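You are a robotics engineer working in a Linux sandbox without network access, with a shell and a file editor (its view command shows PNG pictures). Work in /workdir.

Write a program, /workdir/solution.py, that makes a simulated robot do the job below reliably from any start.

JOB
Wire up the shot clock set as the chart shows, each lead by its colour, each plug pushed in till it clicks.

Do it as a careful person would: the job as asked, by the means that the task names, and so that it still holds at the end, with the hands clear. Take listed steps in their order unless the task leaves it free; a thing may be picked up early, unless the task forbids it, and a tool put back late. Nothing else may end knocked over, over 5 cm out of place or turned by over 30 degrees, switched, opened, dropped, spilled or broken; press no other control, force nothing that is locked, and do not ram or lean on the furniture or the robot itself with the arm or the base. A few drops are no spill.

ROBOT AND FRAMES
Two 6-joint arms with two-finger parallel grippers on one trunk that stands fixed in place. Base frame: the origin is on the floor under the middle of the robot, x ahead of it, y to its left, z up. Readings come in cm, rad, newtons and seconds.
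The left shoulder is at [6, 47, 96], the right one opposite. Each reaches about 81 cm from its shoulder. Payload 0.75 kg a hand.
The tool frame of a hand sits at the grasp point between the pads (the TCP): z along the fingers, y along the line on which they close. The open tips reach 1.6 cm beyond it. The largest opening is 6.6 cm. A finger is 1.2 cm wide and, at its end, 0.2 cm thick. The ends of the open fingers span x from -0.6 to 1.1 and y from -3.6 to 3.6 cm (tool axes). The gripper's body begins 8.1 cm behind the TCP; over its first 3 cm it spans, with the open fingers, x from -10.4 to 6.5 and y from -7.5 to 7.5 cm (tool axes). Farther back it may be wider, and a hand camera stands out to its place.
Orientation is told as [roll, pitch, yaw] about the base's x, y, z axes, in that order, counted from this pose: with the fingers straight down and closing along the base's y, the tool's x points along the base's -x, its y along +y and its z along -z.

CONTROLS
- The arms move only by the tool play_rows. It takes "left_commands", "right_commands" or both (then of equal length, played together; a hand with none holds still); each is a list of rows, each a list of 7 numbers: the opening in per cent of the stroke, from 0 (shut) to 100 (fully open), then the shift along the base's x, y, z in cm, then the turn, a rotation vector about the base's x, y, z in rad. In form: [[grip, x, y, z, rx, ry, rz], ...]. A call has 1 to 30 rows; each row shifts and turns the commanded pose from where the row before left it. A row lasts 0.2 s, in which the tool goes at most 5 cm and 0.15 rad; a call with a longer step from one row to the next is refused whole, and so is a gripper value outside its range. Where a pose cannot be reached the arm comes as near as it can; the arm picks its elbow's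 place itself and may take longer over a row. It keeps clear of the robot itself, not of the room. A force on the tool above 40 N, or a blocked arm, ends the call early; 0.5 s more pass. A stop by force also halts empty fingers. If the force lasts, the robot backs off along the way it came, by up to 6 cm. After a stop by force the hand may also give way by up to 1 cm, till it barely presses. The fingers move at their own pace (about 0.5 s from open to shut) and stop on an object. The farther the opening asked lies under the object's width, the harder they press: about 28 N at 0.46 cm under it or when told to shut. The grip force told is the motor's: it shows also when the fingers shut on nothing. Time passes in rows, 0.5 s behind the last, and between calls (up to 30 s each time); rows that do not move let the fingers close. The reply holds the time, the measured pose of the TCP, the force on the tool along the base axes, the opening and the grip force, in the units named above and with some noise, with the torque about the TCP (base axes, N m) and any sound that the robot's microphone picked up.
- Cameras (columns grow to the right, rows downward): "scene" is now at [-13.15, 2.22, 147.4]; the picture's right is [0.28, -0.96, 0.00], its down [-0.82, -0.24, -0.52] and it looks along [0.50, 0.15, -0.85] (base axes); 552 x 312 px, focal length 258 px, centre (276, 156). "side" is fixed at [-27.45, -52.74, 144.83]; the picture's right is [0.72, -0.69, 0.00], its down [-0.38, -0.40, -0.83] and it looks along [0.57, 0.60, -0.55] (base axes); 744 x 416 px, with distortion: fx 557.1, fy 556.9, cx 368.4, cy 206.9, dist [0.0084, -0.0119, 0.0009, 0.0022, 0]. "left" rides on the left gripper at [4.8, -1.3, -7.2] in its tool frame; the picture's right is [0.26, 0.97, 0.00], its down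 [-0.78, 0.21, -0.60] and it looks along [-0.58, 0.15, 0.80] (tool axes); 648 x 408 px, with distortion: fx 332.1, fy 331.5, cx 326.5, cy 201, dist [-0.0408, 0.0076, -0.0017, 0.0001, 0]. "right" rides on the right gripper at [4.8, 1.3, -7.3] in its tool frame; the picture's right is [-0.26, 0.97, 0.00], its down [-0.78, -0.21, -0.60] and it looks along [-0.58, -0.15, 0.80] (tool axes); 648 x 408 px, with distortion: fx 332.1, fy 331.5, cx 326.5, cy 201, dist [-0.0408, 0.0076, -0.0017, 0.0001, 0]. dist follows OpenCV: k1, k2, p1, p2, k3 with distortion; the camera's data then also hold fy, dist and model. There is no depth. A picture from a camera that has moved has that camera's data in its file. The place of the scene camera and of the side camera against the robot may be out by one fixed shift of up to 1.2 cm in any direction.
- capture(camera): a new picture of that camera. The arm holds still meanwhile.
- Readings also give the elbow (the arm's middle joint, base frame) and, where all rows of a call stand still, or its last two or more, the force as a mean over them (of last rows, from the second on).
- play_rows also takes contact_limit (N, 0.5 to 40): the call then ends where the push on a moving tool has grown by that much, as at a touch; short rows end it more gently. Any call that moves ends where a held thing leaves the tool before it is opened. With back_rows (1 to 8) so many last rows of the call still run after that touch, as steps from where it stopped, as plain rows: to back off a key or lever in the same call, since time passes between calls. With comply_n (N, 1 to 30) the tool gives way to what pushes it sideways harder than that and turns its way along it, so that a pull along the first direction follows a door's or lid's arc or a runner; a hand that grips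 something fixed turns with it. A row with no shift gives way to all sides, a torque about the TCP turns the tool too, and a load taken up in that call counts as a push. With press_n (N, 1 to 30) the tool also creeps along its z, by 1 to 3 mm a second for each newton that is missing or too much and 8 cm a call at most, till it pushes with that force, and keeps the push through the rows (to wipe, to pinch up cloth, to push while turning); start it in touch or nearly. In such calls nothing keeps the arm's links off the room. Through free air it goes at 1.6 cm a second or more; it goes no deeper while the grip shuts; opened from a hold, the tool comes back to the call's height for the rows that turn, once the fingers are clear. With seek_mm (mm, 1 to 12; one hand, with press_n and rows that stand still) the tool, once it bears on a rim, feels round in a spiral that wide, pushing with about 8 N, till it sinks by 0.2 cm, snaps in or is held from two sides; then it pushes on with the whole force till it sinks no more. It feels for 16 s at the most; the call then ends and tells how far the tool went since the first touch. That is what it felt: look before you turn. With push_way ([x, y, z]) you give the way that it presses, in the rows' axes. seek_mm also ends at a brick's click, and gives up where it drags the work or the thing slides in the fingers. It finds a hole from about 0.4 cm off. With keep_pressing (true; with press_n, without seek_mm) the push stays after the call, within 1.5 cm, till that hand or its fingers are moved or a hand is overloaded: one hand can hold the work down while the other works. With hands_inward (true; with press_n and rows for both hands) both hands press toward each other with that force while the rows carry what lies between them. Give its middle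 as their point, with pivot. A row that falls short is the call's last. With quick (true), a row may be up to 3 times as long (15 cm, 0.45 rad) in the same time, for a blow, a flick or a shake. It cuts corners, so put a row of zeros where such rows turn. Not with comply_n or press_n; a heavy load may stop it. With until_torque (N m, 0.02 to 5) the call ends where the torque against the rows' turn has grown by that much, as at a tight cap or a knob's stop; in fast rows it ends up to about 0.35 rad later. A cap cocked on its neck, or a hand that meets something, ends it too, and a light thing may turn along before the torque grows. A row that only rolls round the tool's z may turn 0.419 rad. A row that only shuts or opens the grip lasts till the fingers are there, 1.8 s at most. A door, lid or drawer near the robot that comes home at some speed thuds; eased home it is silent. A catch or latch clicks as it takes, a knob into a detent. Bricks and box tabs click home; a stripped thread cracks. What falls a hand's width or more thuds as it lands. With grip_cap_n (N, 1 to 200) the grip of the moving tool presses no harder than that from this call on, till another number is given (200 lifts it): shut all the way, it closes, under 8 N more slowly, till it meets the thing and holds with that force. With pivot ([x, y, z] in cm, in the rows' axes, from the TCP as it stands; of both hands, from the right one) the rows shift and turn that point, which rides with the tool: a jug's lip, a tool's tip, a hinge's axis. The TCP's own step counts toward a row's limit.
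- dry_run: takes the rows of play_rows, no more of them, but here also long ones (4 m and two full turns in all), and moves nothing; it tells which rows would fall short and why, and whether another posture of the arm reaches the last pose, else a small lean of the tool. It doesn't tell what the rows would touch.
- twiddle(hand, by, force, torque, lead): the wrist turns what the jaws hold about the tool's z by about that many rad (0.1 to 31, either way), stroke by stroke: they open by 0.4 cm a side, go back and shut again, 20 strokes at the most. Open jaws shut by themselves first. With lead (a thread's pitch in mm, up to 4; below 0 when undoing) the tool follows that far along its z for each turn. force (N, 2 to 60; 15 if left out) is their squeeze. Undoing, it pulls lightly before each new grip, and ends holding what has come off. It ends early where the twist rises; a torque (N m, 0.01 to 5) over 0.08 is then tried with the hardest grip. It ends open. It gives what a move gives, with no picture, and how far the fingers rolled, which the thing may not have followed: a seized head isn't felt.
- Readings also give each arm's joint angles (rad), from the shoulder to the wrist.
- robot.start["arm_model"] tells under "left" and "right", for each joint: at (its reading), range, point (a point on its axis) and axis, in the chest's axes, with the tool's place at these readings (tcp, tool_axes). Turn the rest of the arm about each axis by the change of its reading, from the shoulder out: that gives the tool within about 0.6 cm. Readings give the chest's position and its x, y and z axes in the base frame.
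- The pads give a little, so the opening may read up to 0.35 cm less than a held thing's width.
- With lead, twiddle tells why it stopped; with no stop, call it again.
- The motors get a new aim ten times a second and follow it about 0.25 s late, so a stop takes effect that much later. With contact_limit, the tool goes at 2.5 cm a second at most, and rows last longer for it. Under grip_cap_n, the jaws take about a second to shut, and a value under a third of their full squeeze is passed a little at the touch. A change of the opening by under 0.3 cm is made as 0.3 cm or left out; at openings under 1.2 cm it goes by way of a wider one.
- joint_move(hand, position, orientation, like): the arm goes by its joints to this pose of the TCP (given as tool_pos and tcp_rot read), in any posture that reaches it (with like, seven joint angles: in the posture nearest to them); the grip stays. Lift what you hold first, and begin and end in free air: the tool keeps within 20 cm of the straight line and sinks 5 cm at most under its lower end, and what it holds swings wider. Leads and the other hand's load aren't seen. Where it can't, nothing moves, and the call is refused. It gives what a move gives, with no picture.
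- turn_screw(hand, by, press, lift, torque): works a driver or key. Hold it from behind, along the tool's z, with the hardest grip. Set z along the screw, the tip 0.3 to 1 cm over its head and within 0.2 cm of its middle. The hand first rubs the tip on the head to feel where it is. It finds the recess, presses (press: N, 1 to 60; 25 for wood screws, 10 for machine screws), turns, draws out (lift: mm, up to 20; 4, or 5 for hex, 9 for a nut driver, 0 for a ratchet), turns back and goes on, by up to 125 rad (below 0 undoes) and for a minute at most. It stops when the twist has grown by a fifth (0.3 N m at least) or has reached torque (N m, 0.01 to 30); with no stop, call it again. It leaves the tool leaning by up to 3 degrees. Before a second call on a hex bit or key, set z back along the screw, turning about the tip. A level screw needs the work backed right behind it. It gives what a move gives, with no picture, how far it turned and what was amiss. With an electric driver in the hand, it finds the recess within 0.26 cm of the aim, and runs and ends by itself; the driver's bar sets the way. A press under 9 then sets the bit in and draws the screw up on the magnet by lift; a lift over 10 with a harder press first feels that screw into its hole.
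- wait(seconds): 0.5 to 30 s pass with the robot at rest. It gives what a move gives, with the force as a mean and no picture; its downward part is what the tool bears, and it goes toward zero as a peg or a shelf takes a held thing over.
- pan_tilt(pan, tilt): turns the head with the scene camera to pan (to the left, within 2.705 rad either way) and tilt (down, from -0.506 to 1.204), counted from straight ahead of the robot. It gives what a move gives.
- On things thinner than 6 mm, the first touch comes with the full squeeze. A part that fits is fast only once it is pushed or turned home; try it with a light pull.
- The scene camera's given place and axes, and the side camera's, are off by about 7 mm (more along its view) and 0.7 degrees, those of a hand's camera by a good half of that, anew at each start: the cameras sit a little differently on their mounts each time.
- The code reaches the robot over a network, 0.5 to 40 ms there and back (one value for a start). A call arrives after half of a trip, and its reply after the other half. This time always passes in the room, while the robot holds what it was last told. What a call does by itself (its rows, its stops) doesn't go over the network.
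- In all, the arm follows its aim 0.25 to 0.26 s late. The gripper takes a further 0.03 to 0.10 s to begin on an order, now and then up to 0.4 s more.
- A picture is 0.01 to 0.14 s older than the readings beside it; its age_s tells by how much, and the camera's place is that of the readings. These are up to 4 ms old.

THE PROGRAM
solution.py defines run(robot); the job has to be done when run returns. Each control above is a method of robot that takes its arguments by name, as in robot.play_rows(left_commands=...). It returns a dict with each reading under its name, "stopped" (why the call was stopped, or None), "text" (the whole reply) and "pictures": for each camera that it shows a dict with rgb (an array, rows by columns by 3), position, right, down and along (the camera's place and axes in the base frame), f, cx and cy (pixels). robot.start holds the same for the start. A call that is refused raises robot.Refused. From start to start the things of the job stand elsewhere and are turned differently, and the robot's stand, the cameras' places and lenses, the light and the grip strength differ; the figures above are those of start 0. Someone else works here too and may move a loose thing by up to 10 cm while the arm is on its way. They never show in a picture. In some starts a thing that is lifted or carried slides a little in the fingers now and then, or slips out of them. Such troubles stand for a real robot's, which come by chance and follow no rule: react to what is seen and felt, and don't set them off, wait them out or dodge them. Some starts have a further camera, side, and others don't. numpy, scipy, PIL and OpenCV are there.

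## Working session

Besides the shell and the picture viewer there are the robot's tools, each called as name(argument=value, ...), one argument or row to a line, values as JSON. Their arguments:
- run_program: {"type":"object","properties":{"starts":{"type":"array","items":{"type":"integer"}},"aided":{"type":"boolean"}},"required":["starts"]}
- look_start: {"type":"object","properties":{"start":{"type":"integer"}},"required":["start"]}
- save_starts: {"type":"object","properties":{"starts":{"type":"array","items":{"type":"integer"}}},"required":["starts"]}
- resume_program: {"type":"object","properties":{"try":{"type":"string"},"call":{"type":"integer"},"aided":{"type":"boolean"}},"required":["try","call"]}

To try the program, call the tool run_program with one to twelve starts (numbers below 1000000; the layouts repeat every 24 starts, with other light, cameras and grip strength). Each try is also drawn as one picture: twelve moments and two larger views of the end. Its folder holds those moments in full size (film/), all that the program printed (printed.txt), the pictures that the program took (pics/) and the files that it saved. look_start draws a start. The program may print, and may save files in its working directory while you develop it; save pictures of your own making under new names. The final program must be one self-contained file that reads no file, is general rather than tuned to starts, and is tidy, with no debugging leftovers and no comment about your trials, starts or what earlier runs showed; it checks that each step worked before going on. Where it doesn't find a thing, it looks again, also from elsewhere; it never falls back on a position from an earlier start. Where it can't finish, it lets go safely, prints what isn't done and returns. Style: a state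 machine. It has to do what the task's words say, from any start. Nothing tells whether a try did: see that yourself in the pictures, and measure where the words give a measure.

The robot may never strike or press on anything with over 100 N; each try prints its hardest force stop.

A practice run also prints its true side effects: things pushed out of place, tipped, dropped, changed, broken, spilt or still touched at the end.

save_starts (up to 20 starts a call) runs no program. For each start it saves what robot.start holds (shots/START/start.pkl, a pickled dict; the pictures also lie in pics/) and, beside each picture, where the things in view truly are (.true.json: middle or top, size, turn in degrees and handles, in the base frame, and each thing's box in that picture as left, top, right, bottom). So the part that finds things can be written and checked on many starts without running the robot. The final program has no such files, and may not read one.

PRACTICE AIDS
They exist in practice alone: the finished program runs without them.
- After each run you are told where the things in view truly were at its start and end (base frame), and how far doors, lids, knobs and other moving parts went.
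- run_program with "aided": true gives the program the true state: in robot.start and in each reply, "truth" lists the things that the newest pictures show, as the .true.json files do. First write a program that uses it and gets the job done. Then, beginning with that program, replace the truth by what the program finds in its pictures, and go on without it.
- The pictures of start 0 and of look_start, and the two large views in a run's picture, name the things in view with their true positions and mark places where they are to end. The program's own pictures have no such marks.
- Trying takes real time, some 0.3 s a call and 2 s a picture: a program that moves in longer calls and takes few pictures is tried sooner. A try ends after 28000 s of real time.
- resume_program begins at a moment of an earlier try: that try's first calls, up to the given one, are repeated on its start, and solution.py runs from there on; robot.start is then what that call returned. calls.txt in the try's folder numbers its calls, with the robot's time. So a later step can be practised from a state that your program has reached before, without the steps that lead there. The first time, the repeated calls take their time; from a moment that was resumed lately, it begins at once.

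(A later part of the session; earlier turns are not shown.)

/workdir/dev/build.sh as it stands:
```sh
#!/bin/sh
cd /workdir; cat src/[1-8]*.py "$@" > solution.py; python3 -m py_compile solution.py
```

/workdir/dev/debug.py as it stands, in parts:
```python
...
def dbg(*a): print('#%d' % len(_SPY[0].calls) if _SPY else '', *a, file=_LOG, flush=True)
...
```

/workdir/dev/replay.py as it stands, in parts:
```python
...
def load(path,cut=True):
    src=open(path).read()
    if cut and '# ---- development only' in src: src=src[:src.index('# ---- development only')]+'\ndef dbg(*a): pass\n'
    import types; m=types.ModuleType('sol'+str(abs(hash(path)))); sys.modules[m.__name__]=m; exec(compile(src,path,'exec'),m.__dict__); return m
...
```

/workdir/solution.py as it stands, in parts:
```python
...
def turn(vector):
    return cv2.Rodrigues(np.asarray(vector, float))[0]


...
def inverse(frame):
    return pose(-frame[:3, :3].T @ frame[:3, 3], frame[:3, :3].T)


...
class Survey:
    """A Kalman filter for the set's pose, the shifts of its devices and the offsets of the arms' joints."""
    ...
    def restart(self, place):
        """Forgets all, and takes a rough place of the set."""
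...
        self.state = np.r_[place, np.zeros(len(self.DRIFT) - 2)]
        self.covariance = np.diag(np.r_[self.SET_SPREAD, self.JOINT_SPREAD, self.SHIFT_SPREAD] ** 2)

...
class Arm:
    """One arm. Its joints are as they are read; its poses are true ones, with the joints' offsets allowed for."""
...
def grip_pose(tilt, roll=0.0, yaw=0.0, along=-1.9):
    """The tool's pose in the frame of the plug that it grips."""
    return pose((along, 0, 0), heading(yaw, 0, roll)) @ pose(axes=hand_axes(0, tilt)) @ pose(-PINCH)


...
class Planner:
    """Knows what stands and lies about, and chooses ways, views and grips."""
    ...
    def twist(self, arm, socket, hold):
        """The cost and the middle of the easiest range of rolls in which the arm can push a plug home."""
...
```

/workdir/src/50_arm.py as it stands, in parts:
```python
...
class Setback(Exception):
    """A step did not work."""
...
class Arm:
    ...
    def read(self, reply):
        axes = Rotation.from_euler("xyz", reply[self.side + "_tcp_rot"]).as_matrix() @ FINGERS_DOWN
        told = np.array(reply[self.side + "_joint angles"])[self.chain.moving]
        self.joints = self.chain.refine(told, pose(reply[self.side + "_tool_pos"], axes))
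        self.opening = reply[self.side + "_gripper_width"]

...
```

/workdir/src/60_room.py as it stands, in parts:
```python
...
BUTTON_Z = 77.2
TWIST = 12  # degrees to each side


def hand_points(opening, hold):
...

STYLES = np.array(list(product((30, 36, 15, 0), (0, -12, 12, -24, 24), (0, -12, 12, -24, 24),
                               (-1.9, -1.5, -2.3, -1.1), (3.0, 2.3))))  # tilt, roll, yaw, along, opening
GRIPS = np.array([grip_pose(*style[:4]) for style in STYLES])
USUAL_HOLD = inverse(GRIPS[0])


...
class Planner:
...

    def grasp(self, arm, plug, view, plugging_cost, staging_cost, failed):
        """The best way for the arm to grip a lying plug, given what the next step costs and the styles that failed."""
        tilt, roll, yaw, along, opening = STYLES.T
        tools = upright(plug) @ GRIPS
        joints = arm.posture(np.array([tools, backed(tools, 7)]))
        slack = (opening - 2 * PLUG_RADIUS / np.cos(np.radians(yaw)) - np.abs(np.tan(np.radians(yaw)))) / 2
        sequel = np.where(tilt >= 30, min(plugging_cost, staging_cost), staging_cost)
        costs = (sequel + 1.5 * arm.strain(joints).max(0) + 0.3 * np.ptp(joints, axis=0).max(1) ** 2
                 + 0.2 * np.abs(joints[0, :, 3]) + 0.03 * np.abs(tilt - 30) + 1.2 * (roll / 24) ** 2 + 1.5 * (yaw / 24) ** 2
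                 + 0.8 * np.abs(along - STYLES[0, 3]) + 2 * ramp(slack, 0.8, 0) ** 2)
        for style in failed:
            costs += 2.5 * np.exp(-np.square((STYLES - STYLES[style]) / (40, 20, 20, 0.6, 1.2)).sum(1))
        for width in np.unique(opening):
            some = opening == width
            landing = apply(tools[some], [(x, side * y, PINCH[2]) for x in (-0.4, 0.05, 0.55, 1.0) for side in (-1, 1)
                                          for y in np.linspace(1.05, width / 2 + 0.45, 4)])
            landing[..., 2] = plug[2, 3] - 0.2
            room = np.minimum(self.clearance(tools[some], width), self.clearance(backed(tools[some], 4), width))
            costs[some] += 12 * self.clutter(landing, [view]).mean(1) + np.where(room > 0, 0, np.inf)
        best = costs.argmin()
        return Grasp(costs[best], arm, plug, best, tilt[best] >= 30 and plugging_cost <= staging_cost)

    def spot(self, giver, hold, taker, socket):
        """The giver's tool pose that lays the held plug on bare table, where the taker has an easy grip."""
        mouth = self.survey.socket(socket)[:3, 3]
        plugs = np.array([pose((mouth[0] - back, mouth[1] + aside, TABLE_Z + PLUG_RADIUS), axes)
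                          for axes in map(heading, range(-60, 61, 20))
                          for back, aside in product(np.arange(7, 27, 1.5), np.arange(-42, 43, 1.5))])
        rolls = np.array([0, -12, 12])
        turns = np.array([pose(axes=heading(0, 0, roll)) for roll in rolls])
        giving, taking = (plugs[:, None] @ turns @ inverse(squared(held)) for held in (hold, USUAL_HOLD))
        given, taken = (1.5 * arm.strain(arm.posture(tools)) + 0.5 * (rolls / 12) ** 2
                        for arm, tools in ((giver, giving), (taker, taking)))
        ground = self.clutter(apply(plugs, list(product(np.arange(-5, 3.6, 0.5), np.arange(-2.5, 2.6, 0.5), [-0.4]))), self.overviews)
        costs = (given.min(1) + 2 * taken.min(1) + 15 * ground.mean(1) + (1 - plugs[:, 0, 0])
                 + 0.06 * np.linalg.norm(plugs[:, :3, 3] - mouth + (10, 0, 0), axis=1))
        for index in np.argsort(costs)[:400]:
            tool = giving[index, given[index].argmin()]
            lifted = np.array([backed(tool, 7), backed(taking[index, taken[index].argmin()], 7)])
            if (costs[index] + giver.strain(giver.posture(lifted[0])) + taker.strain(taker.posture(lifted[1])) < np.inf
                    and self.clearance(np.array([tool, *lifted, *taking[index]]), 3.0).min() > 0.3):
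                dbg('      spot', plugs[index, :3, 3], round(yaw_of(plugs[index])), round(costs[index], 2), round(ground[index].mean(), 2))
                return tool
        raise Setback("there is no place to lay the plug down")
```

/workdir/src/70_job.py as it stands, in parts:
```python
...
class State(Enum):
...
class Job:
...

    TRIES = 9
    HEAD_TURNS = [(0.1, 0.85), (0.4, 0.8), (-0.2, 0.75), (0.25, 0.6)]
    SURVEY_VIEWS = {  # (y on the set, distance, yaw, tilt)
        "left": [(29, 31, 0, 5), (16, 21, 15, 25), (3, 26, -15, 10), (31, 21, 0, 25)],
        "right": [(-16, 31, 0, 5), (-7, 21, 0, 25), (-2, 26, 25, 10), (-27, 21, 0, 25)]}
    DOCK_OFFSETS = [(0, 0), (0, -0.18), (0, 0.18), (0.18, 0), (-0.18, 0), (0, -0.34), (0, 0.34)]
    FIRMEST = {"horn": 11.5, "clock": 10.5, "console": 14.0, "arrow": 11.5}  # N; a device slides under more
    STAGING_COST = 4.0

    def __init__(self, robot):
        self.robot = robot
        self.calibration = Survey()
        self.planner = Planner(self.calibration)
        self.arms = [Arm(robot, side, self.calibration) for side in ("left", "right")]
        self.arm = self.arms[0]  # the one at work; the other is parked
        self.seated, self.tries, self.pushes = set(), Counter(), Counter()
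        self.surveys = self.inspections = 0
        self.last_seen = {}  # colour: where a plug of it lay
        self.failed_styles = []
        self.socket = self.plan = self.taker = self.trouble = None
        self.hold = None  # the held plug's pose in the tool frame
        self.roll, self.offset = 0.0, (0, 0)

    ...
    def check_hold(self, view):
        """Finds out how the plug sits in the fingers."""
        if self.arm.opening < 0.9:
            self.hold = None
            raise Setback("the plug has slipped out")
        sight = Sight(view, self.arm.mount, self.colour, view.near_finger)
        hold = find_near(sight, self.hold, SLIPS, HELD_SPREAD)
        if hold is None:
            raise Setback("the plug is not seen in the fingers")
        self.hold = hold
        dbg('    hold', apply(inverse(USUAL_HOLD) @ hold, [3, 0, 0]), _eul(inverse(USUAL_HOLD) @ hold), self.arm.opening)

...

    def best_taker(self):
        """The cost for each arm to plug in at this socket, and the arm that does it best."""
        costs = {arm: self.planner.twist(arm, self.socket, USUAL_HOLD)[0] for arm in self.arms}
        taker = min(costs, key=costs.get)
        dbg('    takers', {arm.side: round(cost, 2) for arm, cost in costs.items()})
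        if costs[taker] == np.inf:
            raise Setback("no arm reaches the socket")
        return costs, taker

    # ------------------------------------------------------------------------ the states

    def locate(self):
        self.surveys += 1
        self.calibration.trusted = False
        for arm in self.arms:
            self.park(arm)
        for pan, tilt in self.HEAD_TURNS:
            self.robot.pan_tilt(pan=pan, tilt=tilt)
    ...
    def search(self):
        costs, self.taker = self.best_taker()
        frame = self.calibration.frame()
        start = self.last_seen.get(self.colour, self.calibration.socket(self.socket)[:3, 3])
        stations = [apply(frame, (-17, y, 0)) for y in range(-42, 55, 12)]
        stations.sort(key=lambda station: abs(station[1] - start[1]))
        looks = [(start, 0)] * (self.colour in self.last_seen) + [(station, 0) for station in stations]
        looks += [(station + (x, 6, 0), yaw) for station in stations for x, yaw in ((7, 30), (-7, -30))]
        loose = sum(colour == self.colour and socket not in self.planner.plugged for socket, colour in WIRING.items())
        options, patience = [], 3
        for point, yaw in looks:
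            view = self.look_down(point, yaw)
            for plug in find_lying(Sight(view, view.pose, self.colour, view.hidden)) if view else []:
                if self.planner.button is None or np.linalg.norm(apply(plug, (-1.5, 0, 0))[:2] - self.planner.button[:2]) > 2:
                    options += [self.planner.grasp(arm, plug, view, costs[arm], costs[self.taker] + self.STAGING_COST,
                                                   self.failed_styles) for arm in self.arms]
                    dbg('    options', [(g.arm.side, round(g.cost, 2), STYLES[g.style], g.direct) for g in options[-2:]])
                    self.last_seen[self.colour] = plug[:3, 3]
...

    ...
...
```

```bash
            self.plan = min(options, key=lambda grasp: grasp.cost, default=None)
            if self.plan is not None and self.plan.cost < np.inf:
                places = np.array([grasp.plug[:3, 3] for grasp in options])
                patience -= 1
                if loose == 1 or np.ptp(places, axis=0).max() > 1.5 or self.plan.cost < costs[self.taker] + 1.5 or not patience:
                    return State.SCOUT
        raise Setback(f"no {self.colour} plug is found that can be gripped")

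    def scout(self):
        arm = self.plan.arm
        if not self.plan.direct:
            tool = self.planner.spot(arm, inverse(grip_pose(STYLES[self.plan.style, 0])), self.taker, self.socket)
            self.look_down(tool[:3, 3], arms=[arm])
            return State.GRASP
        for distance, tilt, doubt in ((19, 25, 0.05), (21, 10, 0.5), (28, 5, 3.0)):
            view = self.look_at(apply(self.calibration.socket(self.socket), (0, 0, -1)), distance, 0, tilt, [arm])
            self.doubt_device(doubt)
            if view and self.read_labels(view, widely=doubt > 0.1)[self.socket] >= 3:
                return State.GRASP
        self.calibration.trusted = False
        raise Setback("the socket is not where it was")

    def grasp(self):
        arm, plug, grip = self.plan.arm, self.plan.plug, GRIPS[self.plan.style]
        self.failed_styles.append(self.plan.style)
        arm.grip = 100 * STYLES[self.plan.style, 4] / arm.STROKE
        self.travel(arm, arm.posture(backed(upright(plug) @ grip, 7)))
        view = arm.look()
        sights = [Sight(view, view.pose, self.colour, view.fingers)]
        near = [other for other in find_lying(sights[0]) if np.abs(apply(inverse(plug) @ other, [(0, 0, 0), (-3, 0, 0)])
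                                                                   - [(0, 0, 0), (-3, 0, 0)]).max() < 1.8]
        if not near:
            self.failed_styles.pop()
            raise Setback("the plug is no longer where it was seen")
        plug = near[0]
        arm.glide(backed(upright(plug) @ grip, 3.4))
        arm.creep(backed(upright(plug) @ grip, 2.5), gain=1.0)
        view = arm.look()
        sights.append(Sight(view, view.pose, self.colour, view.fingers))
        plug = fit_plug(sights, plug, LYING_SPREAD)[0]
        dbg('    plug', plug[:3, 3], _eul(plug))
        if fit_plug(sights[1:], plug, LYING_SPREAD / 4, rough=False)[1] < 0.5:
            raise Setback("the plug is no longer where it was seen")
        for distance in (1.6, 0.9, 0.4, 0.0):
            arm.creep(backed(upright(plug) @ grip, distance))
        arm.set_opening(0)
        dbg('    closed', arm.opening)
        if not 1.15 < arm.opening < 1.55:
            raise Setback(f"the fingers closed on {arm.opening} cm, not on the plug")
        self.hold = inverse(grip_pose(STYLES[self.plan.style, 0], along=STYLES[self.plan.style, 3]))
        self.last_seen[self.colour] = plug[:3, 3]
        arm.glide(backed(arm.tool, 7), 1.5)
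        self.check_hold(arm.look())
        return State.CARRY if self.plan.direct else State.STAGE

    def stage(self):
        arm = self.arm
        tool = self.planner.spot(arm, self.hold, self.taker, self.socket)
        plug = tool @ squared(self.hold)
        self.travel(arm, arm.posture(backed(tool, 7)))
        with suppress(Setback):
            self.check_hold(arm.look())
        if self.hold is None:
            raise Setback("the plug has slipped out")
        tool = plug @ inverse(squared(self.hold))
        arm.glide(shifted(tool, (0, 0, 1.8)))
        for height in (1.0, 0.45, 0.1):
            arm.creep(shifted(tool, (0, 0, height)))
        self.let_go(7)
        self.last_seen[self.colour], self.failed_styles = plug[:3, 3], []
        self.arm = arm
        return State.CHOOSE

    def carry(self):
        arm = self.arm
        cost, self.roll = self.planner.twist(arm, self.socket, self.hold)
        dbg('    twist', round(cost, 2), self.roll)
        if cost == np.inf or not self.well_held():
            return State.STAGE
        self.offset = (0, 0)
        self.travel(arm, arm.posture(self.at_depth(-5)))
        view = arm.look()
        self.check_hold(view)
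        self.read_labels(view)
        cost, self.roll = self.planner.twist(arm, self.socket, self.hold)
        if cost == np.inf or not self.well_held():
            return State.STAGE
        arm.glide(self.at_depth(-4.5))
        for twists, gain in (((0, TWIST), 0.5), ((TWIST, -TWIST), 0.7), ((-TWIST, 0), 0.5)):  # learns the joints' bias
            arm.follow(self.stroke((-4.5, -4.5), twists), 1.0, gain)
        return State.DOCK

    def dock(self):
        arm = self.arm
        for self.offset in self.DOCK_OFFSETS:
            arm.follow(self.stroke((self.depth(), -3.0), (0, 0))[::5], 1.5, gain=0.0)
            seen = Counter()
            for depth in (-2.5, -2.0, -1.5, -1.0, -0.65, -0.4):
                arm.creep(self.at_depth(depth))
                if depth in (-2.0, -1.0):
                    view = arm.look()
                    self.check_hold(view)
                    seen += self.read_labels(view)
            if not seen[self.socket] or not self.well_held():
                raise Setback("the plug is not lined up with the socket")
            lead, way = arm.aim - arm.wanted + 0.5 * (arm.wanted - arm.joints), self.calibration.socket(self.socket)[:3, 0]
            for force in (0, 0, 1.5, 3, 4.5, 6, 7, 7):
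                joints = arm.reach(shifted(self.at_depth(self.depth() + (0.2 if force else 0.35)), (0, 0, 0.03)))
                arm.steer([joints + lead + arm.give(joints, force * way)], 0.6)
                if self.depth() > 0.75:
                    self.planner.plugged.add(self.socket)
                    return State.SEAT
            print(f"dock, {self.socket}: the tip missed the hole")
        raise Setback("the tip does not find the hole")

    def seat(self):
        arm, way = self.arm, self.calibration.socket(self.socket)[:3, 0]
        self.pushes[self.socket] += 1
        arm.clicked, twist, force, firmest = False, 0, 3.0, self.FIRMEST[device_of(self.socket)]
        depths = [self.depth()]
        while not arm.clicked and depths[-1] < PIN_LENGTH + 1.2 and len(depths) < 50:
            before, twist = twist, -TWIST if twist > 0 else TWIST
            arm.drive(self.stroke((depths[-1], depths[-1] + 0.15), (before, twist)), 1.0, force * way)
            dbg('    stroke', force, twist)
            if len(depths) % 8 == 0:
                self.check_hold(arm.look())
                if not self.well_held():
                    break
            depths.append(self.depth())
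            if force == firmest and len(depths) > 10 and depths[-1] - depths[-9] < 0.08:
                break
            if depths[-1] - depths[-2] < 0.09:
                force = min(force + (2.0 if force < 7 else 0.75), firmest)
        for before, twist in ((twist, -twist), (-twist, 0)) if arm.clicked else ((twist, 0),):
            depth = self.depth()
            arm.drive(self.stroke((depth, depth + 0.1), (before, twist)), 1.0, force * way)
        if arm.clicked:
            self.seated.add(self.socket)
        return State.RELEASE

    def release(self):
        self.arm.relax()
        self.let_go(5)
        self.doubt_device(0.5)
        self.arm.set_opening(self.arm.STROKE)
        view = self.arm.look()
        if not self.read_labels(view)[self.socket]:
            self.doubt_device(1.0)
            self.read_labels(view, widely=True)
        self.judge(self.depth_seen(view) or self.examine())
        self.arm.glide(backed(self.arm.tool, 3))
        return State.CHOOSE

    def judge(self, depth):
        """Books what is known of the socket, given how deep its plug is seen to be."""
        if depth is None:
            self.seated.discard(self.socket)
            self.planner.plugged.discard(self.socket)
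        elif depth < PIN_LENGTH - 0.45:
            self.seated.discard(self.socket)
        elif depth > PIN_LENGTH - 0.2 and self.pushes[self.socket] > 1:
            self.seated.add(self.socket)

    def regrip(self):
        arm = self.taker = self.best_taker()[1]
        self.roll, self.offset = self.planner.twist(arm, self.socket, USUAL_HOLD)[1], (0, 0)
        depth = self.examine()
        if depth is None:
            self.judge(depth)
            return State.SEARCH

        def tool():
            return plugging(self.calibration.socket(self.socket), USUAL_HOLD, depth, self.roll)

        arm.grip = 100 * 3.0 / arm.STROKE
        self.travel(arm, arm.posture(backed(tool(), 6)))
        arm.glide(backed(tool(), 3.4))
        arm.creep(backed(tool(), 2.5), gain=1.0)
        view = arm.look()
        self.read_labels(view)
        depth = self.depth_seen(view) or depth
        for distance in (1.6, 0.9, 0.4, 0.0):
            arm.creep(backed(tool(), distance))
        arm.set_opening(0)
        if not 1.15 < arm.opening < 1.55:
            raise Setback(f"the fingers closed on {arm.opening} cm, not on the plug")
        self.hold = USUAL_HOLD
        self.check_hold(arm.look())
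        return State.SEAT

    def recover(self):
        """Gets the hand empty and out into free air."""
        arm = self.arm
        arm.relax()
        if self.hold is not None and arm.opening > 0.9 and self.socket not in self.planner.plugged:
            if self.trouble is State.DOCK:
                arm.glide(arm.tool @ self.hold @ pose((-4, 0, 0)) @ inverse(self.hold))
            if self.trouble is not State.STAGE:
                return State.STAGE
            with suppress(Setback):
                arm.follow(self.planner.lowering(arm, self.hold))
        self.hold = None
        if arm.opening < 2.0:
            arm.set_opening(3.0)
        if arm.tool[2, 3] < SOCKET_Z + 3:
            arm.glide(backed(arm.tool, 6))
        return State.CHOOSE

    def inspect(self):
        self.inspections += 1
        before = set(self.seated)
        for self.socket in sorted(before, key=lambda name: -SOCKETS[name][0]):
            self.judge(self.examine())
        return State.FINISH if self.seated == before else State.CHOOSE

    def finish(self):
        for arm in sorted(self.arms, key=lambda arm: arm is not self.arm):
            self.park(arm)
        return State.DONE


def run(robot):
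    Job(robot).run()
E
python3 - <<'E'
p='src/10_geometry.py'; s=open(p).read()
s=s.replace("from collections import Counter\n","from collections import Counter, deque\nfrom contextlib import suppress\n")
open(p,'w').write(s)
p='src/30_face.py'; s=open(p).read()
s=s.replace('''        self.restart((0.0, 0.0))
''','''        self.restart((0.0, 0.0))
        self.placed = self.trusted = False
''').replace('''        self.state = np.r_[place, np.zeros(len(self.DRIFT) - 2)]
''','''        self.placed = True
        self.state = np.r_[place, np.zeros(len(self.DRIFT) - 2)]
''')
open(p,'w').write(s)
p='src/60_room.py'; s=open(p).read()
s=s.replace('''    def vantage(''','''    def lowering(self, arm, hold):
        """The path straight down on which a held plug gets as near the table as there is room."""
        tools = np.array([shifted(arm.tool, (0, 0, -drop)) for drop in np.arange(0, 30, 0.5)])
        path = arm.posture(tools)
        free = (self.clearance(tools, 3.0, hold) > 0.9) & (arm.strain(path) < np.inf) & (np.abs(path - arm.joints).max(1) < 1)
        return np.vstack([arm.joints, arm.joints, path[1:np.argmin(free)]])

    def vantage(''')
open(p,'w').write(s)
p='dev/debug.py'; s=open(p).read()
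s=s.replace("a.survey.frame,","a.survey.frame(),")
s=s.replace("s.calls.append((n, k, e))\n","s.calls.append((n, k, e))\n            if d.get('truth'): _TRUTH[:] = d['truth']\n")
s=s.replace("_SPY = []\n",'''_SPY = []; _TRUTH = []
def _truth(job):
    dev = {'horn': 'game horn', 'clock': 'shot clock', 'console': 'game console', 'arrow': 'possession arrow'}[device_of(job.socket)]
    m = job.calibration.socket(job.socket)[:3, 3]
    return ' '.join('%s%s/%s' % (t['name'][:6], t['centre'], t.get('yaw') if 'plug' not in t['name'] else t.get('tilt')) for t in _TRUTH if dev[-5:] in t['name'] or (t['name'] == job.colour + ' plug' and np.linalg.norm(t['centre'] - m) < 7))
''')
s=s.replace("    try: _run(spy)\n","    try: _run(spy)\n    except Exception:\n        import traceback; dbg(traceback.format_exc()); raise\n")
s=s.replace("    finally:\n","    finally:\n        dbg('END real', round(_tm.time() - _T0), 'cpu', round(_tm.process_time()))\n").replace("_VIEWS = {}\n","_VIEWS = {}; _T0 = _tm.time()\n")
open(p,'w').write(s)
E
sh dev/build.sh dev/debug.py && cat > dev/k1.py <<'E'
import pickle,numpy as np,sys,time,json
sys.path.insert(0,'dev')
from replay import *
S=load('solution.py')
st=pickle.load(open('shots/5/start.pkl','rb'))
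class R: start=st
sv=S.Survey(); P=S.Planner(sv); L,Rr=[S.Arm(R,s,sv) for s in ('left','right')]
rng=np.random.default_rng(0)
for A in (L,Rr):
    q=rng.uniform(A.bounds[:,0].clip(-1.2),A.bounds[:,1].clip(None,1.2),(1000,6)); q[:,1]=rng.uniform(-.3,1,1000); T=A.chain.forward(q); q2=A.chain.posture(T); T2=A.chain.forward(q2)
    print(np.abs(q2-q).max(0),np.abs(T2-T)[:,:3,3].max(),np.abs(T2-T)[:,:3,:3].max())
for place in ((43,-4),(43,7),(49,1),(55,-4),(55,7)):
    sv.restart(place); t=time.time()
    print(place,[(s.split()[1][:3],[ '%.1f@%d'%P.twist(A,s,S.USUAL_HOLD) for A in (L,Rr)]) for s in S.WIRING],round(time.time()-t,1))
    print('   survey',[[round(float(P.vantage(A,S.apply(sv.frame(),(0,y,S.LABEL_Z)),*w)[0]),1) for y,*w in S.Job.SURVEY_VIEWS[A.side]] for A in (L,Rr)],'down',[round(float(min(P.vantage(A,S.apply(sv.frame(),(-17,y,73)),30,0,-27)[0] for A in (L,Rr))),1) for y in range(-42,55,12)])
    S.dbg=print; t=time.time(); P.spot(L,S.USUAL_HOLD,Rr,'arrow INPUT'); print(round(time.time()-t,1))
E
python3 dev/k1.py
```

```text
[0. 0. 0. 0. 0. 0.] 0.008828884842586149 9.275557883407781e-05
[0.01 0.   0.   0.01 0.   0.  ] 0.014453424333133569 8.621147582241195e-05
(43, -4) [('SWI', ['inf@-33', '0.4@-15']), ('INP', ['inf@-33', '1.2@-24']), ('CLO', ['inf@-33', '0.2@-9']), ('ARR', ['1.1@-9', '0.7@6']), ('INP', ['0.2@3', 'inf@-33']), ('INP', ['0.9@18', 'inf@-33']), ('HOR', ['0.3@12', 'inf@-33'])] 0.4
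   survey [[0.0, 0.2, 0.0, 0.2], [0.0, 0.2, 0.0, 0.3]] down [0.0, 0.1, 0.1, 0.1, 0.4, 0.1, 0.1, 0.0, 0.0]
      spot [ 33.  -10.   73.7] -40 5.92 0.25
0.4
(43, 7) [('SWI', ['inf@-33', '0.2@-3']), ('INP', ['inf@-33', '0.5@-15']), ('CLO', ['1.2@-12', '0.6@3']), ('ARR', ['0.2@6', 'inf@-33']), ('INP', ['0.4@15', 'inf@-33']), ('INP', ['2.4@18', 'inf@-33']), ('HOR', ['0.9@15', 'inf@-33'])] 0.4
   survey [[0.0, 0.2, 0.0, 0.4], [0.0, 0.1, 0.0, 0.2]] down [0.1, 0.1, 0.1, 0.4, 0.1, 0.1, 0.1, 0.0, 0.6]
      spot [34.5 -6.5 73.7] -20 5.28 0.25
0.4
(49, 1) [('SWI', ['inf@-33', '0.3@-9']), ('INP', ['inf@-33', '0.6@-21']), ('CLO', ['inf@-33', '0.4@0']), ('ARR', ['0.9@-6', 'inf@-33']), ('INP', ['0.3@6', 'inf@-33']), ('INP', ['1.2@18', 'inf@-33']), ('HOR', ['0.4@15', 'inf@-33'])] 0.3
   survey [[0.0, 0.2, 0.0, 0.3], [0.0, 0.1, 0.0, 0.2]] down [0.0, 0.1, 0.1, 0.4, 0.3, 0.1, 0.1, 0.0, 0.0]
      spot [34.5 -6.5 73.7] -20 5.65 0.25
0.2
(55, -4) [('SWI', ['inf@-33', '0.5@-12']), ('INP', ['inf@-33', '0.8@-24']), ('CLO', ['inf@-33', '0.6@-3']), ('ARR', ['inf@-33', 'inf@-33']), ('INP', ['1.0@-3', 'inf@-33']), ('INP', ['0.9@18', 'inf@-33']), ('HOR', ['0.4@9', 'inf@-33'])] 0.3
   survey [[0.0, 0.1, 0.4, 0.1], [0.0, 0.1, 0.0, 0.1]] down [0.0, 0.0, 0.1, 0.4, 1.0, 0.2, 0.1, 0.0, 0.0]
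      spot [34.5 -7.  73.7] -20 6.05 0.25
0.2
(55, 7) [('SWI', ['inf@-33', '1.0@3']), ('INP', ['inf@-33', '0.5@-15']), ('CLO', ['inf@-33', 'inf@-33']), ('ARR', ['1.0@0', 'inf@-33']), ('INP', ['0.5@12', 'inf@-33']), ('INP', ['2.3@-33', 'inf@-33']), ('HOR', ['0.9@18', 'inf@-33'])] 0.3
   survey [[0.0, 0.2, 0.0, 0.4], [0.1, 0.4, 0.5, 0.1]] down [0.0, 0.1, 0.4, 1.0, 0.4, 0.1, 0.0, 0.0, 0.6]
      spot [34.5 -6.5 73.7] -20 5.45 0.25
0.2
```

```bash
cd /workdir && cat > dev/k2.py <<'E'
import pickle,numpy as np,sys,time,json,glob
sys.path.insert(0,'dev')
from replay import *
S=load('solution.py')
for k in range(24):
    st=pickle.load(open('shots/%d/start.pkl'%k,'rb'))
    class R: start=st
    sv=S.Survey(); P=S.Planner(sv); L,Rr=[S.Arm(R,s,sv) for s in ('left','right')]
    T={t['name']:t for f in glob.glob('shots/%d/pics/*.true.json'%k) for t in json.load(open(f))['things']}
    n,y=next((n,y) for n,y in (('game horn',33),('possession arrow',-30),('shot clock',17)) if n in T); t=T[n]; yaw=np.radians(t['yaw']+90)
    p=np.array(t['centre'][:2])-S.turn((0,0,yaw))[:2,:2]@(4.5,y); sv.restart(p); sv.state[5]=yaw
    print(k,p.round(0),round(np.degrees(yaw)),*[' '.join('%s%.1f'%('LR'[int(np.argmin(c))],min(c)) for s in S.WIRING for c in [[P.twist(A,s,S.inverse(S.grip_pose(tilt)))[0] for A in (L,Rr)]])+' |' for tilt in (30,40)])
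E
python3 dev/k2.py
```

```text
0 [45.  4.] 3 R0.3 R0.6 R0.4 L0.4 L0.3 L1.5 L0.5 | R0.3 R0.7 R0.5 L0.4 L0.3 L1.9 L0.5 |
1 [51. -1.] -2 R0.3 R0.6 R0.5 L1.4 L0.5 L1.2 L0.4 | R0.4 R0.7 R0.5 L1.3 L0.5 L0.9 L0.5 |
2 [52.  2.] -3 R0.4 R0.5 R0.8 L1.1 L0.5 L1.7 L0.6 | R0.4 R0.6 R0.7 L1.1 L0.4 L1.1 L0.6 |
3 [51.  6.] 2 R0.6 R0.5 R1.2 L0.6 L0.3 L1.8 L0.6 | R0.6 R0.6 R1.1 L0.6 L0.4 L1.2 L0.6 |
4 [52.  5.] -1 R0.5 R0.5 R1.1 L0.8 L0.4 L1.9 L0.7 | R0.5 R0.6 R1.0 L0.7 L0.4 L1.1 L0.7 |
5 [54. -0.] 1 R0.5 R0.8 R0.7 Linf L0.6 L0.9 L0.4 | R0.5 R0.8 R0.7 L1.8 L0.6 L0.9 L0.5 |
6 [47.  4.] 1 R0.3 R0.6 R0.6 L0.5 L0.3 L1.6 L0.6 | R0.3 R0.6 R0.5 L0.5 L0.3 L1.6 L0.5 |
7 [50.  7.] 3 R0.6 R0.5 R1.2 L0.4 L0.3 L1.9 L0.7 | R0.6 R0.6 R1.1 L0.5 L0.4 L1.5 L0.6 |
8 [48.  3.] 1 R0.3 R0.6 R0.5 L0.7 L0.3 L1.4 L0.5 | R0.4 R0.6 R0.6 L0.7 L0.3 L1.2 L0.5 |
9 [51.  4.] -2 R0.3 R0.5 R0.8 L0.7 L0.4 L1.9 L0.7 | R0.4 R0.6 R0.8 L0.7 L0.4 L1.1 L0.6 |
10 [55. -0.] -2 R0.5 R0.6 R0.9 Linf L0.7 L1.3 L0.5 | R0.5 R0.7 R0.8 L1.9 L0.7 L1.0 L0.6 |
11 [49.  3.] -2 R0.3 R0.5 R0.6 L0.7 L0.3 L1.8 L0.7 | R0.3 R0.5 R0.6 L0.6 L0.4 L1.1 L0.6 |
12 [44.  6.] 2 R0.3 R0.5 R0.5 L0.3 L0.3 L2.0 L0.7 | R0.3 R0.5 R0.6 L0.3 L0.4 L2.5 L0.7 |
13 [52.  2.] 1 R0.4 R0.6 R0.7 L1.2 L0.3 L1.2 L0.4 | R0.4 R0.7 R0.7 L1.1 L0.4 L0.9 L0.5 |
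14 [49.  0.] 1 R0.3 R0.7 R0.4 L1.0 L0.3 L1.1 L0.4 | R0.4 R0.7 R0.5 L1.0 L0.3 L0.9 L0.5 |
15 [53. -1.] -1 R0.4 R0.7 R0.6 L1.8 L0.5 L1.1 L0.4 | R0.4 R0.8 R0.6 L1.6 L0.6 L0.9 L0.5 |
16 [52. -1.] -2 R0.4 R0.6 R0.5 L1.6 L0.5 L1.2 L0.4 | R0.4 R0.7 R0.5 L1.4 L0.5 L0.9 L0.5 |
17 [50.  3.] 0 R0.3 R0.6 R0.6 L0.9 L0.3 L1.4 L0.5 | R0.4 R0.6 R0.6 L0.8 L0.4 L1.0 L0.6 |
18 [49.  3.] -1 R0.3 R0.5 R0.6 L0.7 L0.3 L1.6 L0.6 | R0.4 R0.6 R0.6 L0.7 L0.4 L1.1 L0.6 |
19 [51.  1.] -2 R0.3 R0.6 R0.6 L1.1 L0.5 L1.5 L0.5 | R0.4 R0.6 R0.6 L1.0 L0.4 L1.0 L0.6 |
20 [52.  2.] -2 R0.4 R0.5 R0.9 L1.1 L0.4 L1.7 L0.6 | R0.4 R0.6 R0.8 L1.0 L0.4 L1.1 L0.6 |
21 [49. -4.] 0 R0.4 R0.9 R0.3 R1.1 L0.4 L0.9 L0.3 | R0.4 R1.0 R0.4 R1.1 L0.5 L0.7 L0.4 |
22 [52.  6.] 1 R0.7 R0.5 R1.3 L0.7 L0.4 L1.8 L0.7 | R0.6 R0.6 R1.1 L0.7 L0.4 L1.1 L0.6 |
23 [52.  0.] -2 R0.3 R0.6 R0.7 L1.4 L0.4 L1.4 L0.5 | R0.4 R0.7 R0.6 L1.2 L0.5 L1.0 L0.6 |
```

```bash
cd /workdir && python3 - <<'E'
p='src/60_room.py'; s=open(p).read()
s=s.replace('''STYLES = np.array(list(product((30, 36, 15, 0), (0, -12, 12, -24, 24), (0, -12, 12, -24, 24),
                               (-1.9, -1.5, -2.3, -1.1), (3.0, 2.3))))  # tilt, roll, yaw, along, opening
GRIPS = np.array([grip_pose(*style[:4]) for style in STYLES])
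USUAL_HOLD = inverse(GRIPS[0])
''','''TILTS = {30: 0.0, 40: 0.6, 15: 1.2, 0: 2.0}  # of the fingers against the plug: cost
STYLES = np.array(list(product(TILTS, (0, -12, 12, -24, 24), (0, -12, 12, -24, 24),
                               (-1.9, -1.5, -2.3, -1.1), (3.0, 2.3))))  # tilt, roll, yaw, along, opening
GRIPS = np.array([grip_pose(*style[:4]) for style in STYLES])
''')
s=s.replace('''    def grasp(self, arm, plug, view, plugging_cost, staging_cost, failed):
        """The best way for the arm to grip a lying plug, given what the next step costs and the styles that failed."""''','''    def grasp(self, arm, plug, view, plugging_costs, failed):
        """The best way for the arm to grip a lying plug, given the costs by arm and tilt, and the styles that failed."""''')
s=s.replace('''        sequel = np.where(tilt >= 30, min(plugging_cost, staging_cost), staging_cost)
        costs = (sequel + 1.5''','''        directly = np.array([plugging_costs[arm, each] for each in tilt])
        staged = min(plugging_costs.values()) + STAGING_COST + 0.02 * np.abs(tilt - 30)
        costs = (np.minimum(directly, staged) + 1.5''')
s=s.replace(" + 0.03 * np.abs(tilt - 30) + 1.2 *"," + 1.2 *")
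s=s.replace("tilt[best] >= 30 and plugging_cost <= staging_cost)","directly[best] <= staged[best])")
s=s.replace("TWIST = 12  # degrees to each side\n","TWIST = 12  # degrees to each side\nSTAGING_COST = 4.0  # of laying a plug down and taking it again\n")
s=s.replace("def spot(self, giver, hold, taker, socket):","def spot(self, giver, hold, taker, next_hold, socket):").replace("for held in (hold, USUAL_HOLD))","for held in (hold, next_hold))")
open(p,'w').write(s)
p='src/70_job.py'; s=open(p).read()
s=s.replace("    STAGING_COST = 4.0\n","")
a=s.index("    def best_taker"); b=s.index("    # ------------------------------------------------------------------------ the states")
s=s[:a]+'''    def choose_taker(self):
        """Settles which arm plugs in at this socket best, and with which hold. Gives the costs by arm and tilt."""
        costs = {(arm, tilt): self.planner.twist(arm, self.socket, inverse(grip_pose(tilt)))[0] + TILTS[tilt]
                 for arm, tilt in product(self.arms, TILTS)}
        dbg('    takers', {(arm.side, tilt): round(float(cost), 2) for (arm, tilt), cost in costs.items() if cost < np.inf})
        if min(costs.values()) == np.inf:
            raise Setback("no arm reaches the socket")
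        self.taker, tilt = min(costs, key=costs.get)
        self.best_hold = inverse(grip_pose(tilt))
        return costs

'''+s[b:]
s=s.replace("self.socket = self.plan = self.taker = self.trouble = None","self.socket = self.plan = self.taker = self.best_hold = self.trouble = None")
s=s.replace("costs, self.taker = self.best_taker()","costs = self.choose_taker()")
s=s.replace('''self.planner.grasp(arm, plug, view, costs[arm], costs[self.taker] + self.STAGING_COST,
                                                   self.failed_styles) for arm''','''self.planner.grasp(arm, plug, view, costs, self.failed_styles) for arm''')
s=s.replace("self.plan.cost < costs[self.taker] + 1.5","self.plan.cost < min(costs.values()) + 1.5")
s=s.replace("self.taker, self.socket)","self.taker, self.best_hold, self.socket)")
s=s.replace('''        arm = self.taker = self.best_taker()[1]
        self.roll, self.offset = self.planner.twist(arm, self.socket, USUAL_HOLD)[1], (0, 0)''','''        self.choose_taker()
        arm = self.taker
        self.roll, self.offset = self.planner.twist(arm, self.socket, self.best_hold)[1], (0, 0)''')
s=s.replace("USUAL_HOLD, depth, self.roll","self.best_hold, depth, self.roll").replace("self.hold = USUAL_HOLD","self.hold = self.best_hold")
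s=s.replace("inverse(USUAL_HOLD)","GRIPS[0]")
s=s.replace("        self.arm = arm\n        return State.CHOOSE","        return State.CHOOSE")
open(p,'w').write(s)
E
sh dev/build.sh dev/debug.py
```

```text
(no output)
```

run_program(
  starts=[1],
  aided=true,
)

```text
start 1: the program ran to its end; ended at 1015 s after 619 calls; force stops 0; side effects: none; picture: runs/025_start1/film.png
truly, at the start (base frame, cm): blue lead middle [34.8, 27.3, 73.4]; blue plug middle [39.4, 43.6, 73.7], turned -48.0 degrees; blue plug middle [43.1, 42.1, 73.7], turned -115.0 degrees; red lead middle [36.9, 17.4, 73.5]; red plug middle [31.1, 33.0, 73.7], turned -167.0 degrees; red plug middle [34.8, 34.4, 74.2], turned 129.0 degrees; yellow lead middle [41.0, 16.2, 73.5]; yellow plug middle [40.5, 33.0, 73.7], turned 83.0 degrees; yellow plug middle [44.5, 32.8, 73.7], turned 101.0 degrees; white lead middle [36.9, -24.3, 74.3]; white plug middle [38.3, -9.1, 74.8], turned 8.0 degrees; hand switch middle [31.4, -10.1, 75.3], turned -82.0 degrees; game horn middle [57.1, 32.3, 79.8], turned -92.0 degrees; shot clock middle [56.5, 16.4, 80.8], turned -92.0 degrees; game console middle [55.8, -7.1, 77.3], turned -92.0 degrees; hand switch board middle [36.5, -21.5, 73.5], turned -82.0 degrees
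truly, at the end (base frame, cm): blue lead middle [36.9, 2.5, 74.9]; blue plug middle [52.9, 12.1, 77.6], turned 83.0 degrees; blue plug middle [53.0, -8.9, 77.6], turned -75.0 degrees; red lead middle [39.1, 23.7, 75.1]; red plug middle [53.2, 21.1, 77.6], turned 86.0 degrees; red plug middle [53.5, 32.5, 77.6], turned 87.0 degrees; yellow lead middle [45.1, -13.7, 75.4]; yellow plug middle [55.8, 2.8, 77.6], turned 77.0 degrees; yellow plug middle [50.6, -30.4, 77.6], turned -92.0 degrees; white lead middle [38.8, -23.5, 74.9]; white plug middle [51.6, -14.7, 77.6], turned -103.0 degrees; possession arrow middle [55.6, -30.6, 79.8], turned -92.0 degrees; game horn middle [58.5, 32.3, 79.8], turned -92.0 degrees; hand switch board middle [36.5, -21.6, 73.5], turned -82.0 degrees
All plugs are home.
```

```bash
cd /workdir && grep -v -E "follow|creep|near|  or |cand|labels|stroke|  tip|options" runs/025_start1/log.txt | cut -c1-150 | head -150
```

```text
#0 LOCATE None left
#4 SURVEY None left
#25 CHOOSE None right
#25 SEARCH console SWITCH right
#25     takers {('right', 30): 0.33, ('right', 40): 0.97, ('right', 15): 2.03}
#27       button [31.22 -8.73 77.2 ]
#27 SCOUT console SWITCH right
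#29 GRASP console SWITCH right
#35     plug [38.21 -8.52 74.81] [ 7.71 -1.33 97.85]
#40     closed 1.34
#42     hold [ 3.06  0.01 -0.  ] [-0.43 -0.32  0.19] 1.34
#42 CARRY console SWITCH right
#42     twist 0.33 -6.0
#45     hold [2.97 0.03 0.02] [-0.58  0.07  0.4 ] 1.34
#49 DOCK console SWITCH right
#53     hold [3.01 0.   0.03] [-2.42 -0.29  0.12] 1.34
#56     hold [2.94 0.02 0.02] [-2.34  0.24  0.21] 1.34
#62 SEAT console SWITCH right
#71     hold [ 3.02 -0.06  0.11] [ 0.23 -1.3  -0.52] 1.34
#76 HEARD snap
#78 RELEASE console SWITCH right
#83     depth seen [ 3.06 -0.04  0.08]
#84 CHOOSE console SWITCH right
#84 SEARCH arrow INPUT right
#84     takers {('right', 30): 0.62, ('right', 40): 1.26}
#86       button [31.23 -9.05 77.2 ]
#90       button [31.28 -8.7  77.2 ]
#92       button [31.11 -8.39 77.2 ]
#94       button [31.08 -8.25 77.2 ]
#106       button [31.29 -8.95 77.2 ]
#108       button [31.12 -8.98 77.2 ]
#114       button [31.3  -8.61 77.2 ]
#116       button [31.13 -8.61 77.2 ]
#121       button [30.83 -8.3  77.2 ]
#127 SCOUT arrow INPUT left
#127       spot [34.12 -0.31 73.7 ] 0 2.21 0.0
#129 GRASP arrow INPUT left
#134     plug [44.41 33.35 73.81] [ 4.97  0.19 87.12]
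#139     closed 1.34
#141     hold [ 2.98 -0.12 -0.1 ] [ 4.49  0.   -1.67] 1.34
#141 STAGE arrow INPUT left
#141       spot [34.12 -0.31 73.7 ] 0 2.23 0.0
#143     hold [ 2.99 -0.1  -0.06] [ 1.43 -0.51 -1.28] 1.34
#149 CHOOSE arrow INPUT left
#149 SEARCH arrow INPUT left
#149     takers {('right', 30): 0.62, ('right', 40): 1.26}
#151       button [31.19 -8.23 77.2 ]
#153       button [31.07 -8.35 77.2 ]
#153 SCOUT arrow INPUT left
#156 GRASP arrow INPUT right
#161     plug [33.48  1.   73.86] [17.74  7.19 16.03]
#166     closed 1.43
#168     hold [ 3.06  0.03 -0.02] [12.22 -1.45  0.21] 1.43
#168 CARRY arrow INPUT right
#168     twist 0.61 -21.0
#170     hold [3.09 0.01 0.09] [17.84 -2.71  0.15] 1.43
#174 DOCK arrow INPUT right
#178     hold [ 3.06 -0.02  0.04] [12.96 -2.11 -0.1 ] 1.4
#181     hold [ 3.11 -0.03  0.02] [12.87 -2.31 -0.15] 1.4
#187 SEAT arrow INPUT right
#196     hold [ 3.01 -0.01  0.27] [ 5.82 -4.71 -0.16] 1.34
#205     hold [ 3.05 -0.02  0.43] [ 5.44 -6.99 -0.13] 1.34
#207 HEARD snap
#209 RELEASE arrow INPUT right
#214     depth seen [ 3.06 -0.02  0.07]
#215 CHOOSE arrow INPUT right
#215 SEARCH console CLOCK right
#215     takers {('right', 30): 0.48, ('right', 40): 1.11, ('right', 15): 2.37}
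#217       button [31.07 -8.43 77.2 ]
#219       button [31.22 -8.76 77.2 ]
#221       button [31.09 -8.23 77.2 ]
#223       button [31.22 -9.15 77.2 ]
#234 SCOUT console CLOCK left
#234       spot [33.43 -0.87 73.7 ] 0 1.13 0.01
#236 GRASP console CLOCK left
#241     plug [43.17 42.64 73.81] [-7.39  0.34 68.36]
#246     closed 1.34
#248     hold [ 3.08 -0.06  0.11] [ 5.76 -0.14 -0.78] 1.34
#248 STAGE console CLOCK left
#248       spot [33.43 -0.87 73.7 ] 0 1.07 0.0
#250     hold [ 3.07 -0.    0.33] [ 2.43 -2.77  0.02] 1.34
#256 CHOOSE console CLOCK left
#256 SEARCH console CLOCK left
#256     takers {('right', 30): 0.48, ('right', 40): 1.11, ('right', 15): 2.37}
#258       button [31.17 -8.27 77.2 ]
#258 SCOUT console CLOCK left
#261 GRASP console CLOCK right
#266     plug [34.46 -1.73 73.53] [ -5.9    3.68 -30.88]
#271     closed 1.4
#273     hold [ 2.85  0.07 -0.03] [-9.3   0.87  0.63] 1.4
#273 CARRY console CLOCK right
#273     twist 0.5 0.0
#275     hold [2.83 0.04 0.04] [-9.39  0.38  0.28] 1.4
#279 DOCK console CLOCK right
#283     hold [2.84 0.01 0.02] [-7.88  0.47 -0.01] 1.37
#286     hold [ 2.8  -0.    0.02] [-11.36   0.82  -0.16] 1.37
#292 SEAT console CLOCK right
#301     hold [ 2.88 -0.07  0.21] [-2.87 -1.58 -0.69] 1.34
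#307 HEARD snap
#309 RELEASE console CLOCK right
#314     depth seen [ 3.07 -0.04  0.11]
#315 CHOOSE console CLOCK right
#315 SEARCH console ARROW right
#315     takers {('left', 30): 1.35, ('left', 40): 1.86}
#317       button [31.11 -8.5  77.2 ]
#319       button [31.09 -8.28 77.2 ]
#319 SCOUT console ARROW right
#322 GRASP console ARROW left
#327     plug [42.41 18.07 73.66] [-10.11  -0.39  71.92]
#332     closed 1.34
#334     hold [2.88 0.01 0.07] [3.67 0.8  0.06] 1.34
#334 CARRY console ARROW left
#334     twist 1.35 -9.0
#336     hold [2.93 0.01 0.15] [ 3.05 -0.24  0.2 ] 1.34
#340 DOCK console ARROW left
#344     hold [3.05 0.03 0.14] [ 2.83 -0.79  0.16] 1.34
#347     hold [3.   0.04 0.13] [ 4.77 -0.35  0.36] 1.34
#353 SEAT console ARROW left
#362     hold [3.17 0.04 0.24] [ 3.49 -2.64  0.05] 1.34
#369 RELEASE console ARROW left
#374     depth seen [2.55 0.03 0.06]
#375 CHOOSE console ARROW left
#375 REGRIP console ARROW left
#375     takers {('left', 40): 1.92}
#377     depth seen [2.56 0.07 0.06]
#381     depth seen [2.47 0.02 0.08]
#387     hold [ 2.87 -0.04 -0.83] [-4.77  9.4  -0.5 ] 1.34
#387 SEAT console ARROW left
#395 HEARD snap
#396     hold [ 2.59 -0.02 -1.05] [-0.58 12.4  -0.71] 1.37
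#398 RELEASE console ARROW left
#403     depth seen [ 2.97 -0.02  0.05]
#404 CHOOSE console ARROW left
#404 SEARCH clock INPUT left
#404     takers {('left', 30): 0.45, ('left', 40): 1.04}
#406       button [30.84 -8.46 77.2 ]
#408       button [30.71 -8.53 77.2 ]
#410       button [30.71 -8.4  77.2 ]
#410 SCOUT clock INPUT left
#412 GRASP clock INPUT left
#417     plug [37.13 39.18 73.83] [-8.41  0.21 75.78]
#422     closed 1.34
#424     hold [ 2.8  -0.06 -0.  ] [ 4.18 -0.12 -0.77] 1.34
#424 CARRY clock INPUT left
#424     twist 0.5 6.0
#426     hold [2.78 0.01 0.29] [ 0.82 -3.72  0.15] 1.34
#430 DOCK clock INPUT left
#434     hold [ 2.82 -0.    0.3 ] [ 1.49 -4.13 -0.03] 1.34
#437     hold [ 2.77 -0.02  0.31] [ 3.15 -3.83 -0.15] 1.34
#444 SEAT clock INPUT left
```

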